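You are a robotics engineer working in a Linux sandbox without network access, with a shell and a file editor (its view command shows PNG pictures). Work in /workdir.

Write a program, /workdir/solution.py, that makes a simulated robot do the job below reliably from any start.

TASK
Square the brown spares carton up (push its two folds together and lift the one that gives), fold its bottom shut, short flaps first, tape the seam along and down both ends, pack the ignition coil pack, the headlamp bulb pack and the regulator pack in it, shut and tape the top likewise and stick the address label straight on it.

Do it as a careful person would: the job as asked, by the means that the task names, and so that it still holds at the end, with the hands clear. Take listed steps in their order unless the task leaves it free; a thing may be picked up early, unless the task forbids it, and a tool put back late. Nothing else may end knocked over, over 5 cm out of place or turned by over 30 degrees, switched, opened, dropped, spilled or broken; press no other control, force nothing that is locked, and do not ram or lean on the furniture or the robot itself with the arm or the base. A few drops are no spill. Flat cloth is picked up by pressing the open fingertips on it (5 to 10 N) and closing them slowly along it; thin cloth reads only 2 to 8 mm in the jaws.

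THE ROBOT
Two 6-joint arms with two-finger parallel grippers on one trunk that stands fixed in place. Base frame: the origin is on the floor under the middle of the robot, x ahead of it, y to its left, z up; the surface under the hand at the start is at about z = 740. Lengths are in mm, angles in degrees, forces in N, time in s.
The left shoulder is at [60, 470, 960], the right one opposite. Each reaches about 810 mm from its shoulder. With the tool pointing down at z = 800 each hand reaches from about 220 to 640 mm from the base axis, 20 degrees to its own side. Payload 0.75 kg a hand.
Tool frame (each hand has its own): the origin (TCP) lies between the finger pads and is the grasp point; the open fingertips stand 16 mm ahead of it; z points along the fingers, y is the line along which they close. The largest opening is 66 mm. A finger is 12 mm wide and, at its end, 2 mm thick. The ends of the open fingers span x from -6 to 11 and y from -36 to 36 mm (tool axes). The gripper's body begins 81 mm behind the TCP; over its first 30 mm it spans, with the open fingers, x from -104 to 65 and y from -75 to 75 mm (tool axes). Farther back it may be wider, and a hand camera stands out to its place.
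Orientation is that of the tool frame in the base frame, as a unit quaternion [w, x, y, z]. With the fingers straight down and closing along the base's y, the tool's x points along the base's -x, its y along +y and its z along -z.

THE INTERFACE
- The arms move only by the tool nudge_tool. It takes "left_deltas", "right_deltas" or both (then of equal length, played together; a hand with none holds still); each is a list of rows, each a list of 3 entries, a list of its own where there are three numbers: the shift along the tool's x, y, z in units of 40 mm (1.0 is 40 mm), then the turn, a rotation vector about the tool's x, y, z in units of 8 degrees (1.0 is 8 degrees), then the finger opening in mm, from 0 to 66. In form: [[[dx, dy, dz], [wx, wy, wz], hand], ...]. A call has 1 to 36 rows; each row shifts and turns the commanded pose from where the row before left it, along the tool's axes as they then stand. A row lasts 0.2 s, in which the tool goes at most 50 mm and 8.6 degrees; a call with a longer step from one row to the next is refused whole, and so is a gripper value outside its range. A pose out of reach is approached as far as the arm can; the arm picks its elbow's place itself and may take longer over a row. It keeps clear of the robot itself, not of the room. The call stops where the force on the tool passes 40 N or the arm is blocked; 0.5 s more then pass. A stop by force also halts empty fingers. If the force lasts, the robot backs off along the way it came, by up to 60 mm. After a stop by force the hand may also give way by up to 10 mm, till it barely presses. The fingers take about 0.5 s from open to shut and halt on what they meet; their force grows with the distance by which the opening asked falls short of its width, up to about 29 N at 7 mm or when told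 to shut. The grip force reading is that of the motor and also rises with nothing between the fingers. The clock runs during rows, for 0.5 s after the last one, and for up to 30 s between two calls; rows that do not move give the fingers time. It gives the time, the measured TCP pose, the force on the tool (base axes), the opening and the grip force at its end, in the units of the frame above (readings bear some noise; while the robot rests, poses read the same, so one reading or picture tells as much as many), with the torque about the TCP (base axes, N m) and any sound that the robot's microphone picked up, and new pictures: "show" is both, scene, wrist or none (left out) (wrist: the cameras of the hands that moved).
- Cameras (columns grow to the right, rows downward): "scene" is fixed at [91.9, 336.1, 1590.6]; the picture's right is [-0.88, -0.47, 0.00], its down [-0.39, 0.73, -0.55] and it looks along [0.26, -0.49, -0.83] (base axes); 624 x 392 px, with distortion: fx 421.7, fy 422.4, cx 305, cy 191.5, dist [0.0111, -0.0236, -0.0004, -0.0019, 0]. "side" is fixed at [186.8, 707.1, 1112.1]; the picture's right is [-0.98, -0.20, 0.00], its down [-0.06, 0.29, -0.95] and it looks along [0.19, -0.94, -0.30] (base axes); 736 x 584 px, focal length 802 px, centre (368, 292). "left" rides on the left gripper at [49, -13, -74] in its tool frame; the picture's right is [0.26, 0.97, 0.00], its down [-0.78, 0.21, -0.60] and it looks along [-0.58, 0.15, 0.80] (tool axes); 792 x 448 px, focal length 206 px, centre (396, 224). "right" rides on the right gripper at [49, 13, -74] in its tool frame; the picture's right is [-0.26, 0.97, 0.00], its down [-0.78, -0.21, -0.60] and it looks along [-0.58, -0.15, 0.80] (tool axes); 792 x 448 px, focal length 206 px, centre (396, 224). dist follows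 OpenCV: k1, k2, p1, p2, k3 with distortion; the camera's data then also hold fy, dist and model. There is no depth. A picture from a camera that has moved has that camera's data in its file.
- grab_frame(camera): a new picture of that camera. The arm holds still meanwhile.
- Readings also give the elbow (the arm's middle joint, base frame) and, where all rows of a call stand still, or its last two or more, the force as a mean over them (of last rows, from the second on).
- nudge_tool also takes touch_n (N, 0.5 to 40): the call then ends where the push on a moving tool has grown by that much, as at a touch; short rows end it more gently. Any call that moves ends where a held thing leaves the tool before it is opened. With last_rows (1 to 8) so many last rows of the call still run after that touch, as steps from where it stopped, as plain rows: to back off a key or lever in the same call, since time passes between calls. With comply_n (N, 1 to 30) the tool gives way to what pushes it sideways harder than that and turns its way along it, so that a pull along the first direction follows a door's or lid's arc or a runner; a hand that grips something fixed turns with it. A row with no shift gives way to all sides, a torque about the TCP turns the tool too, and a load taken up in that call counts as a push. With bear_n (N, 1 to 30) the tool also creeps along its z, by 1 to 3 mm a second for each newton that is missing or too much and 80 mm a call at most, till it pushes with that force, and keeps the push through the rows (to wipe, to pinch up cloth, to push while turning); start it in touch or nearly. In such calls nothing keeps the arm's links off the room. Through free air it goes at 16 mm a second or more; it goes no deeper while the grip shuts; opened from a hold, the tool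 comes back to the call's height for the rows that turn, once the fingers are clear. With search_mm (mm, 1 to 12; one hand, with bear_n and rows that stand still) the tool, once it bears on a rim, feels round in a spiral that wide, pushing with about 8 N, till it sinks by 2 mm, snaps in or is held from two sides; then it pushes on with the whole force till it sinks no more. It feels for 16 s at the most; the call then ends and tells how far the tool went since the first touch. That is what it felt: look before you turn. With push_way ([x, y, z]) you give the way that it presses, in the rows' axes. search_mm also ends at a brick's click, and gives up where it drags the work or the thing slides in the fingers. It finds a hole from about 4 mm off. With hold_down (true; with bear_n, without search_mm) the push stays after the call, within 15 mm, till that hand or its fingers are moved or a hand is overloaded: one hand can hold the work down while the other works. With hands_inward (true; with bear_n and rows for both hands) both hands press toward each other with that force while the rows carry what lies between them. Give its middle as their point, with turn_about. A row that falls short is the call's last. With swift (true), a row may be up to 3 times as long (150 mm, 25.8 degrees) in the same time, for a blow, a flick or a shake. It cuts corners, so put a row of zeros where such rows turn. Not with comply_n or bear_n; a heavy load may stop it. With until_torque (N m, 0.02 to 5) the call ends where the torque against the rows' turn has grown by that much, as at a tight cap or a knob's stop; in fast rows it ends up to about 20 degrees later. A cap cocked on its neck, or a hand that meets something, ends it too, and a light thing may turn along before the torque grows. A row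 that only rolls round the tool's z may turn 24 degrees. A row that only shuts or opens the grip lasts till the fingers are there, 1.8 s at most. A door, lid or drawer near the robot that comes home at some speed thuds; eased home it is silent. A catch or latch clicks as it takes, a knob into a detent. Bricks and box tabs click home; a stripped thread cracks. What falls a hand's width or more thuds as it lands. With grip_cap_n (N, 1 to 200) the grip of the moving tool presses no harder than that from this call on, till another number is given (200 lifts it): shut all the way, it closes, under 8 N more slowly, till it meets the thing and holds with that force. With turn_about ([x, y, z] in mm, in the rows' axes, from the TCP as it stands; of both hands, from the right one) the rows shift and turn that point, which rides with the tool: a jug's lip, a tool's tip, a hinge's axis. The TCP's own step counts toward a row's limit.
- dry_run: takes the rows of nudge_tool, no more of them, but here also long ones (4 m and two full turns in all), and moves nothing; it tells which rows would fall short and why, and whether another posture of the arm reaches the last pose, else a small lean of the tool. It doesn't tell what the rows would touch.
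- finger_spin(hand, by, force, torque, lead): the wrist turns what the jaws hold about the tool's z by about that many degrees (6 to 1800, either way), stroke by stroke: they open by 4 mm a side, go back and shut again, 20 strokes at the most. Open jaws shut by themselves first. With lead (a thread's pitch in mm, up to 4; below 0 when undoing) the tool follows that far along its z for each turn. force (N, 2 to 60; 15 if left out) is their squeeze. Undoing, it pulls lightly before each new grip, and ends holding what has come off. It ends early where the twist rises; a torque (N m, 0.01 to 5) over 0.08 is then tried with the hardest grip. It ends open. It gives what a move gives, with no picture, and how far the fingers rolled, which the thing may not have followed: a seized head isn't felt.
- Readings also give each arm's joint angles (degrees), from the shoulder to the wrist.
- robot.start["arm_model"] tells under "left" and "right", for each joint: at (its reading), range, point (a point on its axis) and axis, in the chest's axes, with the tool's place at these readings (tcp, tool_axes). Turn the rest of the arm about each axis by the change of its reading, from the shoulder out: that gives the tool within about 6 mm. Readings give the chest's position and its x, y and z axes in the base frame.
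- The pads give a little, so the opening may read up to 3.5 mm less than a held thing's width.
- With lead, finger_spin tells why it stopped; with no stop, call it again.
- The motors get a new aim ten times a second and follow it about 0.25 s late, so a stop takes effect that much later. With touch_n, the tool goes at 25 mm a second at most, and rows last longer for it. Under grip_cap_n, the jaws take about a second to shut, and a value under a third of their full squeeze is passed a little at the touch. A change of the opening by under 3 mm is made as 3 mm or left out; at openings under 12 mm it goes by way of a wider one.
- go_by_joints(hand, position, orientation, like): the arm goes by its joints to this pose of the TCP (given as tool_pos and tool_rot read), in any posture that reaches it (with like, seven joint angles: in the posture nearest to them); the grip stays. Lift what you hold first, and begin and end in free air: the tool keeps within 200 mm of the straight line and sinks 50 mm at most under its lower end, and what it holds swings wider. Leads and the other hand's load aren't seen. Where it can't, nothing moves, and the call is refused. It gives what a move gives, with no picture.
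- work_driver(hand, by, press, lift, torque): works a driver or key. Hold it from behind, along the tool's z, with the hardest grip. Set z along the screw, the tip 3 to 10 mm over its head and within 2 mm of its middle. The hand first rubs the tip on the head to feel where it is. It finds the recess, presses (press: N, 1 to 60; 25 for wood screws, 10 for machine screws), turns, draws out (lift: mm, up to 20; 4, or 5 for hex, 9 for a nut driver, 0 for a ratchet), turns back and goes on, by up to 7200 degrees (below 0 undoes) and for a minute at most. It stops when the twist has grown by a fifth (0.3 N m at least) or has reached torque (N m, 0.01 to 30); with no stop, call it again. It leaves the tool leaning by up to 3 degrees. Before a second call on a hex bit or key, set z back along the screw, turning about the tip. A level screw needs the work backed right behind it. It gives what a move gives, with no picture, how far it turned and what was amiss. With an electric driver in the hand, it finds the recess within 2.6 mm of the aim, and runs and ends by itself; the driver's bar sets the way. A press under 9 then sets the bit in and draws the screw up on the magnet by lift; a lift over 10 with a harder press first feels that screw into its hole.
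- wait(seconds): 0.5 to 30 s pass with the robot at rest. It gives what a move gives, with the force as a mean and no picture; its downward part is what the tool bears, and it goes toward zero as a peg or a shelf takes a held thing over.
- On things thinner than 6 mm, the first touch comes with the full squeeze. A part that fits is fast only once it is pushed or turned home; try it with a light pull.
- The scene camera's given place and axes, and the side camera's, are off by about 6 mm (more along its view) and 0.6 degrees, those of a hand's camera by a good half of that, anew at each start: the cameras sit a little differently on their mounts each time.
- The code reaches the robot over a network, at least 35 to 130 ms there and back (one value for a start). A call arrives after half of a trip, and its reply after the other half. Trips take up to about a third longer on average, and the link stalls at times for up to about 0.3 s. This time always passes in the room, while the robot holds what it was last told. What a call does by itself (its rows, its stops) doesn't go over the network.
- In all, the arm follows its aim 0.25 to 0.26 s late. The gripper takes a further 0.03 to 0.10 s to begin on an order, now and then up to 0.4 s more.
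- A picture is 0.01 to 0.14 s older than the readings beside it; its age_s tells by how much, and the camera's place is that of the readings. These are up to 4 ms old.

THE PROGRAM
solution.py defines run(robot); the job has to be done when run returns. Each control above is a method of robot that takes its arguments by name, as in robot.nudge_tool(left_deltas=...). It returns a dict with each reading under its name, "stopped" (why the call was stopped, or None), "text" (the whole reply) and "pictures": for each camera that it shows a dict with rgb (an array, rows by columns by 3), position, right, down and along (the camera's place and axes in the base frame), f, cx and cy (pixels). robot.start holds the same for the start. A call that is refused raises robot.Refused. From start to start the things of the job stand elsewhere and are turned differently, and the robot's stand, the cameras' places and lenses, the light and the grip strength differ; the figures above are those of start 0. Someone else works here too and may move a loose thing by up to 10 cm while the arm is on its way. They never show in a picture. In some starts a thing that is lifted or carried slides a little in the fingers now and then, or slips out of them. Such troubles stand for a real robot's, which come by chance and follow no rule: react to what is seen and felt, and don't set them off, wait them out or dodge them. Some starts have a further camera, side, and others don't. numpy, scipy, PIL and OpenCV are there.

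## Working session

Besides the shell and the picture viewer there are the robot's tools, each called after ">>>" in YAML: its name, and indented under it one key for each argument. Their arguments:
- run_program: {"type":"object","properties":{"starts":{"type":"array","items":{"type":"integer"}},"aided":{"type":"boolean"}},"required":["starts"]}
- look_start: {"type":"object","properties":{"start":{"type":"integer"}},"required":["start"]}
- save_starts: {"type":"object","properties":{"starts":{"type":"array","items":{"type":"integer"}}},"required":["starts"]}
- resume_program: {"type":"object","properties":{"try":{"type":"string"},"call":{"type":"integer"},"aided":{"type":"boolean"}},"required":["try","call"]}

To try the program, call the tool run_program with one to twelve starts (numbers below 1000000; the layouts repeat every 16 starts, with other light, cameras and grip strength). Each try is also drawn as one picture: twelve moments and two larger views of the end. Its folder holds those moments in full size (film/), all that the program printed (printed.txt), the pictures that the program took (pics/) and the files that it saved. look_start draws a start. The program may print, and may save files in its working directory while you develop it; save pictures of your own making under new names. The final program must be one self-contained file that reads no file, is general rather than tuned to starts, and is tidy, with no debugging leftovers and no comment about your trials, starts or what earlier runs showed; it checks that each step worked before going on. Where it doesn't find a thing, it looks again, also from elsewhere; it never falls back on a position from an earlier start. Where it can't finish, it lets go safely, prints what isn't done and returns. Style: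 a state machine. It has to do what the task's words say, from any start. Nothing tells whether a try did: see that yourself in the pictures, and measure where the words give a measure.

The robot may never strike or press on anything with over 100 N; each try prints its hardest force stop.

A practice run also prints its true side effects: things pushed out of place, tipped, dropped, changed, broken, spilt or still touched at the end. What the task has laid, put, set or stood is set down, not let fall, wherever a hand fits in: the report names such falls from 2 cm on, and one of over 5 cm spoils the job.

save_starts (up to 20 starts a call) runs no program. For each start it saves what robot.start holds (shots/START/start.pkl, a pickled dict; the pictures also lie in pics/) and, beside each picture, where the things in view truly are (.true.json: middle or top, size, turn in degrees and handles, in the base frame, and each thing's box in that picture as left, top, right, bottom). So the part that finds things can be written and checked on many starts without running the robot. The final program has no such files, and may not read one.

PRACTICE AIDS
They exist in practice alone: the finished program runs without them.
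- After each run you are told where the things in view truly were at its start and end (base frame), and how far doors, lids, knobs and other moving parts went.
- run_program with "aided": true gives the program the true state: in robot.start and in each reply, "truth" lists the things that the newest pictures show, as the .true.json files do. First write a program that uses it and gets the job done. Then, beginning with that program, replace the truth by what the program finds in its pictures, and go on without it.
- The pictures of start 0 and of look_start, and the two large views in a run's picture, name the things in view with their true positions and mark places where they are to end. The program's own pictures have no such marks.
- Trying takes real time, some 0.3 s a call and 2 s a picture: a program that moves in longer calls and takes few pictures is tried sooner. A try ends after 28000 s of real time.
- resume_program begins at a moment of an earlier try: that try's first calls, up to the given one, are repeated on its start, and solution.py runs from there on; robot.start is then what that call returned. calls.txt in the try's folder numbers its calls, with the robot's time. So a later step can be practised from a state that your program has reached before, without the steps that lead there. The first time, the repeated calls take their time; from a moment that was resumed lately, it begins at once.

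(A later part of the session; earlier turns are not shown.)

View /workdir/v/m.png

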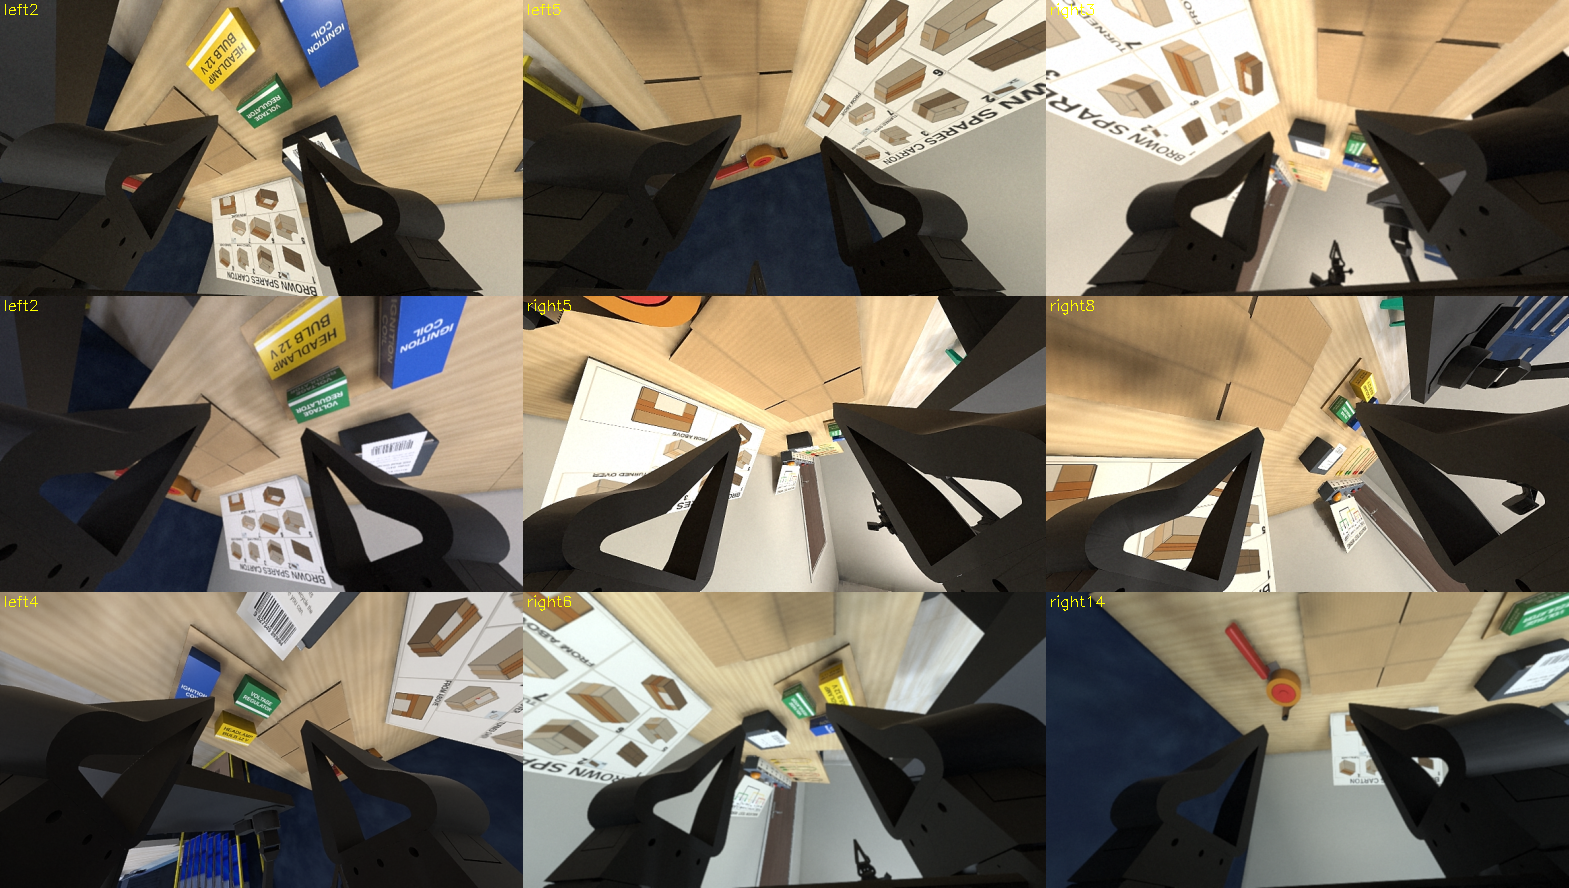

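```bash
cd /workdir && ls
```

```text
__pycache__
b.sh
cal.py
chk.py
crop.py
dev.py
exp
fitK.py
fitf.py
fitf2.py
fitk.py
k1.py
k2.py
k3.py
k4.py
k5.py
k6.py
last.sh
lay.py
mont.py
pics
runs
shots
solution.py
src
start0
tools_show.py
top.py
two.py
up.py
v
```

```bash
cd /workdir && cat src/head.py src/devlog.py src/kin.py src/arms0.py
```

```text
import numpy as np, cv2, time, os, pickle
from scipy.spatial.transform import Rotation as Rot
from scipy.optimize import least_squares
np.set_printoptions(precision=1, suppress=True, linewidth=160)
X,Y,Z=np.eye(3)
def q2R(q): return Rot.from_quat([q[1],q[2],q[3],q[0]]).as_matrix()
def R2q(R):
    q=Rot.from_matrix(R).as_quat(); return [q[3],q[0],q[1],q[2]]
def unit(v): v=np.asarray(v,float); return v/np.linalg.norm(v)
def V(*a): return np.array(a,float)
def frame(z,x):
    z=unit(z); x=np.asarray(x,float); x=unit(x-z*(x@z)); return np.column_stack([x,np.cross(z,x),z])
def rv(v): return Rot.from_rotvec(np.radians(v)).as_matrix()
def logR(R): return Rot.from_matrix(R).as_rotvec(degrees=True)
CAMP={'left':np.array([49,-13,-74.]),'right':np.array([49,13,-74.])}
CAMA={'left':np.array([[0.26,0.97,0],[-0.78,0.21,-0.6],[-0.58,0.15,0.8]]).T,'right':np.array([[-0.26,0.97,0],[-0.78,-0.21,-0.6],[-0.58,-0.15,0.8]]).T}
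def look(h,campos,target,imgdown,up=25):
    z=unit(np.array(target,float)-campos); d=np.array(imgdown,float); d=unit(d-z*(d@z)); x=np.cross(d,z)
    a=np.radians(up); z2=z*np.cos(a)+d*np.sin(a); d2=np.cross(z2,x)
    U,_,W=np.linalg.svd(CAMA[h]); R=np.column_stack([x,d2,z2])@(U@W).T
    return np.array(campos,float)-R@CAMP[h],R
_LOG=open('log.txt','w') if os.path.basename(os.getcwd())!='workdir' else None
_print=print
def print(*a): _print(*a,file=_LOG,flush=True)
SIDE={'left':1,'right':-1}
def rx(a): c,s=np.cos(a),np.sin(a); return np.array([[1,0,0],[0,c,-s],[0,s,c]])
def ry(a): c,s=np.cos(a),np.sin(a); return np.array([[c,0,s],[0,1,0],[-s,0,c]])
def rz(a): c,s=np.cos(a),np.sin(a); return np.array([[c,-s,0],[s,c,0],[0,0,1]])
L1,L2,L3,A0=305.94,300.0,199.8,np.arctan2(60,300)
LO=np.array([-175,-104,2,-175,-105,-175.]);HI=np.array([175,70,178,175,126,175.])
def fk(h,q,full=False):
    s=-SIDE[h]; q=np.radians(q)
    S=np.array([60,470*SIDE[h],960.])
    R1=rz(s*q[0]); E=S+R1@ry(q[1]+A0)@[0,0,L1]
    R3=R1@ry(q[1]+q[2]); W=E+R3@[0,0,L2]
    R=R3@rz(s*q[3])@ry(q[4])@rz(s*q[5])
    p=W+R[:,2]*L3
    return (p,R,E,W) if full else (p,R)
def ik(h,p,R,flip=False):
    s=-SIDE[h]; S=np.array([60,470*SIDE[h],960.])
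    W=np.asarray(p,float)-R[:,2]*L3-S
    az=np.arctan2(W[1],W[0]); r=np.hypot(W[0],W[1]); d=np.hypot(r,W[2])
    c=(d*d-L1*L1-L2*L2)/(2*L1*L2)
    if abs(c)>1: return None
    b=np.arccos(c); up=np.arctan2(r,W[2])-np.arctan2(L2*np.sin(b),L1+L2*c)
    q2=up-A0; q3=b+A0
    M=(rz(az)@ry(q2+q3)).T@R
    q5=np.arccos(np.clip(M[2,2],-1,1)); q4=np.arctan2(M[1,2],M[0,2]); q6=np.arctan2(M[2,1],-M[2,0])
    if flip: q5,q4,q6=-q5,q4-np.pi*np.sign(q4),q6-np.pi*np.sign(q6)
    return np.degrees([s*az,q2,q3,s*q4,q5,s*q6])
def margin(q): return -99 if q is None else float(min((q-LO).min(),(HI-q).min()))
def ikn(h,p,R,near):
    a,b=ik(h,p,R),ik(h,p,R,True)
    if a is None: return None
    return min((a,b),key=lambda q:np.abs(q-near).sum())
STIFF=V(105,265,220,45,45,12)
def jac(h,q):
    p,R=fk(h,q); cols=[]
    for d in np.eye(6)*.01:
        a,B=fk(h,q+d); cols.append(np.r_[(a-p)/1000/np.radians(.01),logR(B@R.T)/.01])
    return np.array(cols).T
def I(v): return ' '.join(str(int(round(x))) for x in v)
PLAY=V(.33,.55,.5,.3,.2,.35); SAG=V(0,.15,.15,0,0,0)
HULL=np.array([[0,36,16],[0,-36,16],[20,75,-81],[20,-75,-81],[-20,75,-81],[-20,-75,-81],[65,13,-74],[65,-13,-74],[-104,30,-90],[-104,-30,-90],[-115,0,-130],[0,0,-200]])
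def lowest(p,R): return p[2]+(HULL@R[2]).min()
class Arms:
    def __init__(s,robot):
        s.robot=robot; s.now=robot.start; s.verbose=True; s.truth={}
        s.cmd={h:s.pose(h) for h in SIDE}; s.goal=dict(s.cmd); s.way={h:np.zeros(6) for h in SIDE}; s.trust={h:1. for h in SIDE}; s.push={h:np.zeros(6) for h in SIDE}
        s.gap={h:66 if s.now[h+'_finger_gap']>60 else (0 if s.now[h+'_grasp_force']>3 or s.now[h+'_finger_gap']<3 else s.now[h+'_finger_gap']) for h in SIDE}
        s.mem={}; s.states={}
        if s.now['t']>0:
            import glob
            best=(9,None,None)
            for f in sorted(glob.glob('/workdir/runs/*/states.pkl'))[::-1]:
                try: d=pickle.load(open(f,'rb'))
                except Exception: continue
                for k in d:
                    e=abs(k[0]-s.now['t'])+np.abs(np.array(k[1:])-(s.now['left_tool_pos']+s.now['right_tool_pos'])).max()
                    if e<best[0]: best=(e,f,d[k])
            print('resumed',best[:2]); s.__dict__.update(pickle.loads(best[2]))
    def keep(s):
        s.states[(s.now['t'],*s.now['left_tool_pos'],*s.now['right_tool_pos'])]=pickle.dumps({k:getattr(s,k) for k in('cmd','goal','way','trust','push','gap','mem')}); pickle.dump(s.states,open('states.pkl','wb'))
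    def pose(s,h): return np.array(s.now[h+'_tool_pos']),q2R(s.now[h+'_tool_rot'])
    def joints(s,h): return np.delete(s.now[h+'_joint angles'],2)
    def force(s,h): return np.array(s.now[h+'_force'])
    def err(s,h): return s.pose(h)[0]-s.goal[h][0]
    def carried(s,h,R):
        w,at=s.mem.get('load'+h,(0,np.zeros(3))); return np.r_[Z*w,np.cross(R@at/1000,Z*w)]
    def aims(s,h,path):
        q=ikn(h,*s.pose(h),s.joints(h)); way=s.way[h]; out=[]
        for j,w in enumerate(path):
            n=ikn(h,w[0],w[1],q)
            if margin(n)<1: print('!! reach',h,j,len(path),w[0],n); raise RuntimeError('reach')
            way=np.clip(way+(n-q)/.15,-1,1); q=n
            f=w[3] if len(w)>3 else s.push[h]; ft=f+s.carried(h,w[1]); bend=np.degrees(jac(h,q).T@ft/STIFF) if ft.any() else 0
            out.append(fk(h,q+PLAY*way-SAG+bend)+(w[2] if len(w)>2 else None,way,f))
        return out
    def play(s,paths,free=True,**k):
        n=max(len(v) for v in paths.values())
        paths={h:v+[v[-1]]*(n-len(v)) for h,v in paths.items()}
        aims={h:s.aims(h,v) for h,v in paths.items()}
        for i in range(0,n,36):
            a={}
            for h,v in aims.items():
                p,R=s.cmd[h]; rows=[]
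                for w in v[i:i+36]:
                    if w[2] is not None: s.gap[h]=w[2]
                    d=R.T@(w[0]-p); r=logR(R.T@w[1]); d*=min(1,49/(np.linalg.norm(d)+1e-9)); r*=min(1,8.5/(np.linalg.norm(r)+1e-9))
                    rows.append([(d/40).tolist(),(r/8).tolist(),float(s.gap[h])]); p,R=p+R@d,R@rv(r)
                a[h+'_deltas']=rows; s.cmd[h]=(p,R); s.way[h]=w[3]; s.push[h]=w[4]; s.goal[h]=paths[h][min(i+35,n-1)][:2]
            s.now=s.robot.nudge_tool(**a,**k)
            if s.now['stopped']: break
        for h in paths:
            p,R=s.pose(h); e=p-s.goal[h][0]; r=logR(R@s.goal[h][1].T)
            if s.verbose: print(f"{s.now['t']:.1f}",h[0],I(p),'err',I(e),'est',I(s.felt(h)),'g',s.now[h+'_finger_gap'],(s.now['stopped'] or '')[:110])
            if s.now['stopped']:
                s.cmd[h]=s.goal[h]=(p,R); s.trust[h]=1.; s.way[h]=np.zeros(6); s.push[h]=np.zeros(6)
            elif 'bear_n' in k:
                w=unit(s.goal[h][1]@k.get('push_way',Z)); s.cmd[h]=(s.cmd[h][0]+w*(e@w+k['bear_n']/2.5),s.cmd[h][1]); s.goal[h]=(s.goal[h][0]+w*(e@w+k['bear_n']/2.5),s.goal[h][1]); s.trust[h]=1.
            elif free is True or (free and h in free):
                g=s.trust[h]; s.cmd[h]=(s.cmd[h][0]+g*e*min(1,12/(np.linalg.norm(e)+1e-9)),rv(g*r*min(1,3/(np.linalg.norm(r)+1e-9)))@s.cmd[h][1]); s.trust[h]=max(.35,g*.6)
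        if s.verbose:
            for l in s.now['text'].split('\n'):
                if 'sound' in l or 'heard' in l or 'short' in l: print('   >>',l[:200])
        s.keep()
        if 'out of reach' in s.now['text']: raise RuntimeError('short')
        return not s.now['stopped']
    def bear(s,h,way,n,rows=8,**k):
        return s.play({h:[s.goal[h]]*rows},bear_n=n,push_way=(s.goal[h][1].T@unit(way)).tolist(),**k)
    def line(s,h,pts,step=30,ang=6,start=None):
        p0,R0=start or s.goal[h]; f0=s.push[h]; out=[]
        for w in pts:
            p1,R1,g,f1=(tuple(w)+(None,)*3)[:4]
            p1=p0 if p1 is None else np.array(p1,float); R1=R0 if R1 is None else R1; f1=f0 if f1 is None else np.r_[f1,np.zeros(6-len(f1))]
            r=logR(R0.T@R1); n=max(1,int(np.ceil(max(np.linalg.norm(p1-p0)/step,np.linalg.norm(r)/ang,np.linalg.norm(f1-f0)/1.5))))
            out+=[(p0+(p1-p0)*i/n,R0@rv(r*i/n),g,f0+(f1-f0)*i/n) for i in range(1,n+1)]; p0,R0,f0=p1,R1,f1
        return out
    def felt(s,h):
        q=s.joints(h); q=ikn(h,*s.pose(h),q); d=ikn(h,*s.cmd[h],q)+SAG-PLAY*s.way[h]-q-np.degrees(jac(h,q).T@s.carried(h,s.pose(h)[1])/STIFF)
        return np.linalg.lstsq(jac(h,q)[:3].T/STIFF[:,None],np.radians(d),rcond=None)[0]
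    def move(s,h,p,R=None,g=None,step=30,ang=6,**k):
        return s.play({h:s.line(h,[(p,R) if g is None else (p,R,g)],step,ang)},**k)
    def path(s,h,pts,step=30,ang=6,**k): return s.play({h:s.line(h,pts,step,ang)},**k)
    def both(s,l,r,step=30,ang=6,**k): return s.play({'left':s.line('left',l,step,ang),'right':s.line('right',r,step,ang)},**k)
    def arc(s,h,p,R,step=35,ang=6.5,flip=None):
        q0=ikn(h,*s.goal[h],s.joints(h)); q1=ikn(h,p,R,q0) if flip is None else ik(h,p,R,flip); assert q1 is not None,(p,R)
        n=max(2,int(np.abs(q1-q0).max()/9))
        while True:
            w=[fk(h,q0+(q1-q0)*i/n) for i in range(n+1)]
            if max(np.linalg.norm(a[0]-b[0]) for a,b in zip(w,w[1:]))<step and max(np.linalg.norm(logR(a[1].T@b[1])) for a,b in zip(w,w[1:]))<ang: return w[1:]
            n+=1+n//8
    def over(s,h,p,R,floor,flip=None):
        up=lambda p,R:(p+Z*max(0,floor-lowest(p,R)),R); keep=s.goal[h]; first=s.line(h,[up(*keep)])
        s.goal[h]=first[-1][:2]; mid=[up(*w) for w in s.arc(h,*up(p,R),flip=flip)]; s.goal[h]=keep
        return first+s.line(h,mid+[(p,R)],36,7,start=first[-1][:2])
    def branch(s,h,path):
        best=[]
        for flip in (False,True):
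            q=ik(h,*path[0][:2],flip); m=margin(q)
            for w in path[1:]:
                if q is None: break
                n=ikn(h,*w[:2],q); m=min(m,margin(n) if n is None or np.abs(n-q).max()<60 else -50); q=n
            best.append(m)
        if s.verbose: print('branch',h,np.round(best))
        return bool(best[1]>best[0])
    def swing(s,h,p,R,**k): return s.play({h:s.arc(h,p,R,**k)})
    def go(s,h,p,R,flip=False):
        q=ik(h,p,R,flip); s.now=s.robot.go_by_joints(hand=h,position=list(map(float,p)),orientation=list(map(float,R2q(R))),like=np.insert(q,2,0).tolist()); s.cmd[h]=s.pose(h); s.goal[h]=(np.array(p,float),R); s.trust[h]=1.; s.way[h]=np.zeros(6); s.keep()
        if s.verbose: print(f"{s.now['t']:.1f} go",h[0],s.pose(h)[0]-p,s.joints(h),q,s.now['stopped'])
    def reach(s,h,p,R,flip):
        if (s.joints(h)[4]<0)==flip: s.swing(h,p,R,flip=flip)
        else: s.go(h,p,R,flip)
    def grip(s,h,g,n=1,**k):
        hs=[h] if isinstance(h,str) else h
        for h in hs: s.gap[h]=g
        s.now=s.robot.nudge_tool(**{h+'_deltas':[[[0,0,0],[0,0,0],float(g)]]*n for h in hs},**k); s.keep()
        if s.verbose: print(f"{s.now['t']:.1f} grip",[(s.now[h+'_finger_gap'],s.now[h+'_grasp_force']) for h in hs],s.now['stopped'] or '')
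    def sync(s,h):
        s.cmd[h]=fk(h,ikn(h,*s.pose(h),s.joints(h))+PLAY*s.way[h]-SAG); s.goal[h]=s.pose(h); s.push[h]=np.zeros(6)
    def by(s,h,d,**k): return s.move(h,s.goal[h][0]+d,**k)
    def pic(s,cam,name=None):
        r=s.robot.grab_frame(camera=cam); c=r['pictures'][cam]
        if name: cv2.imwrite(name+'.png',c['rgb'][:,:,::-1]); pickle.dump(dict(c,truth=r.get('truth'),now={a:b for a,b in s.now.items() if a not in('pictures','truth')}),open(name+'.pkl','wb'))
        s.truth={t['name'].replace('brown spares ',''):t for t in r.get('truth',[])}
        return c
    def tell(s,*keys):
        o=[]
        for n,t in s.truth.items():
            if any(k in n for k in keys if k!='carton' or n=='carton') and 'inside' not in n:
                n=n.replace('carton ','').replace('bottom','B').replace('top','T').replace(' flap','')
                o.append(f"{n}:{t['now']:.0f}" if 'now' in t else f"{n}:{t.get('centre',t.get('top'))} yaw {t.get('yaw')} tilt {t.get('tilt')} {t.get('foot_top_z')}")
        print('   TRUTH','; '.join(sorted(o)))
    def see(s,name,*keys): s.pic('scene',name); s.tell(*(keys or ('wall','carton','flap')))
```

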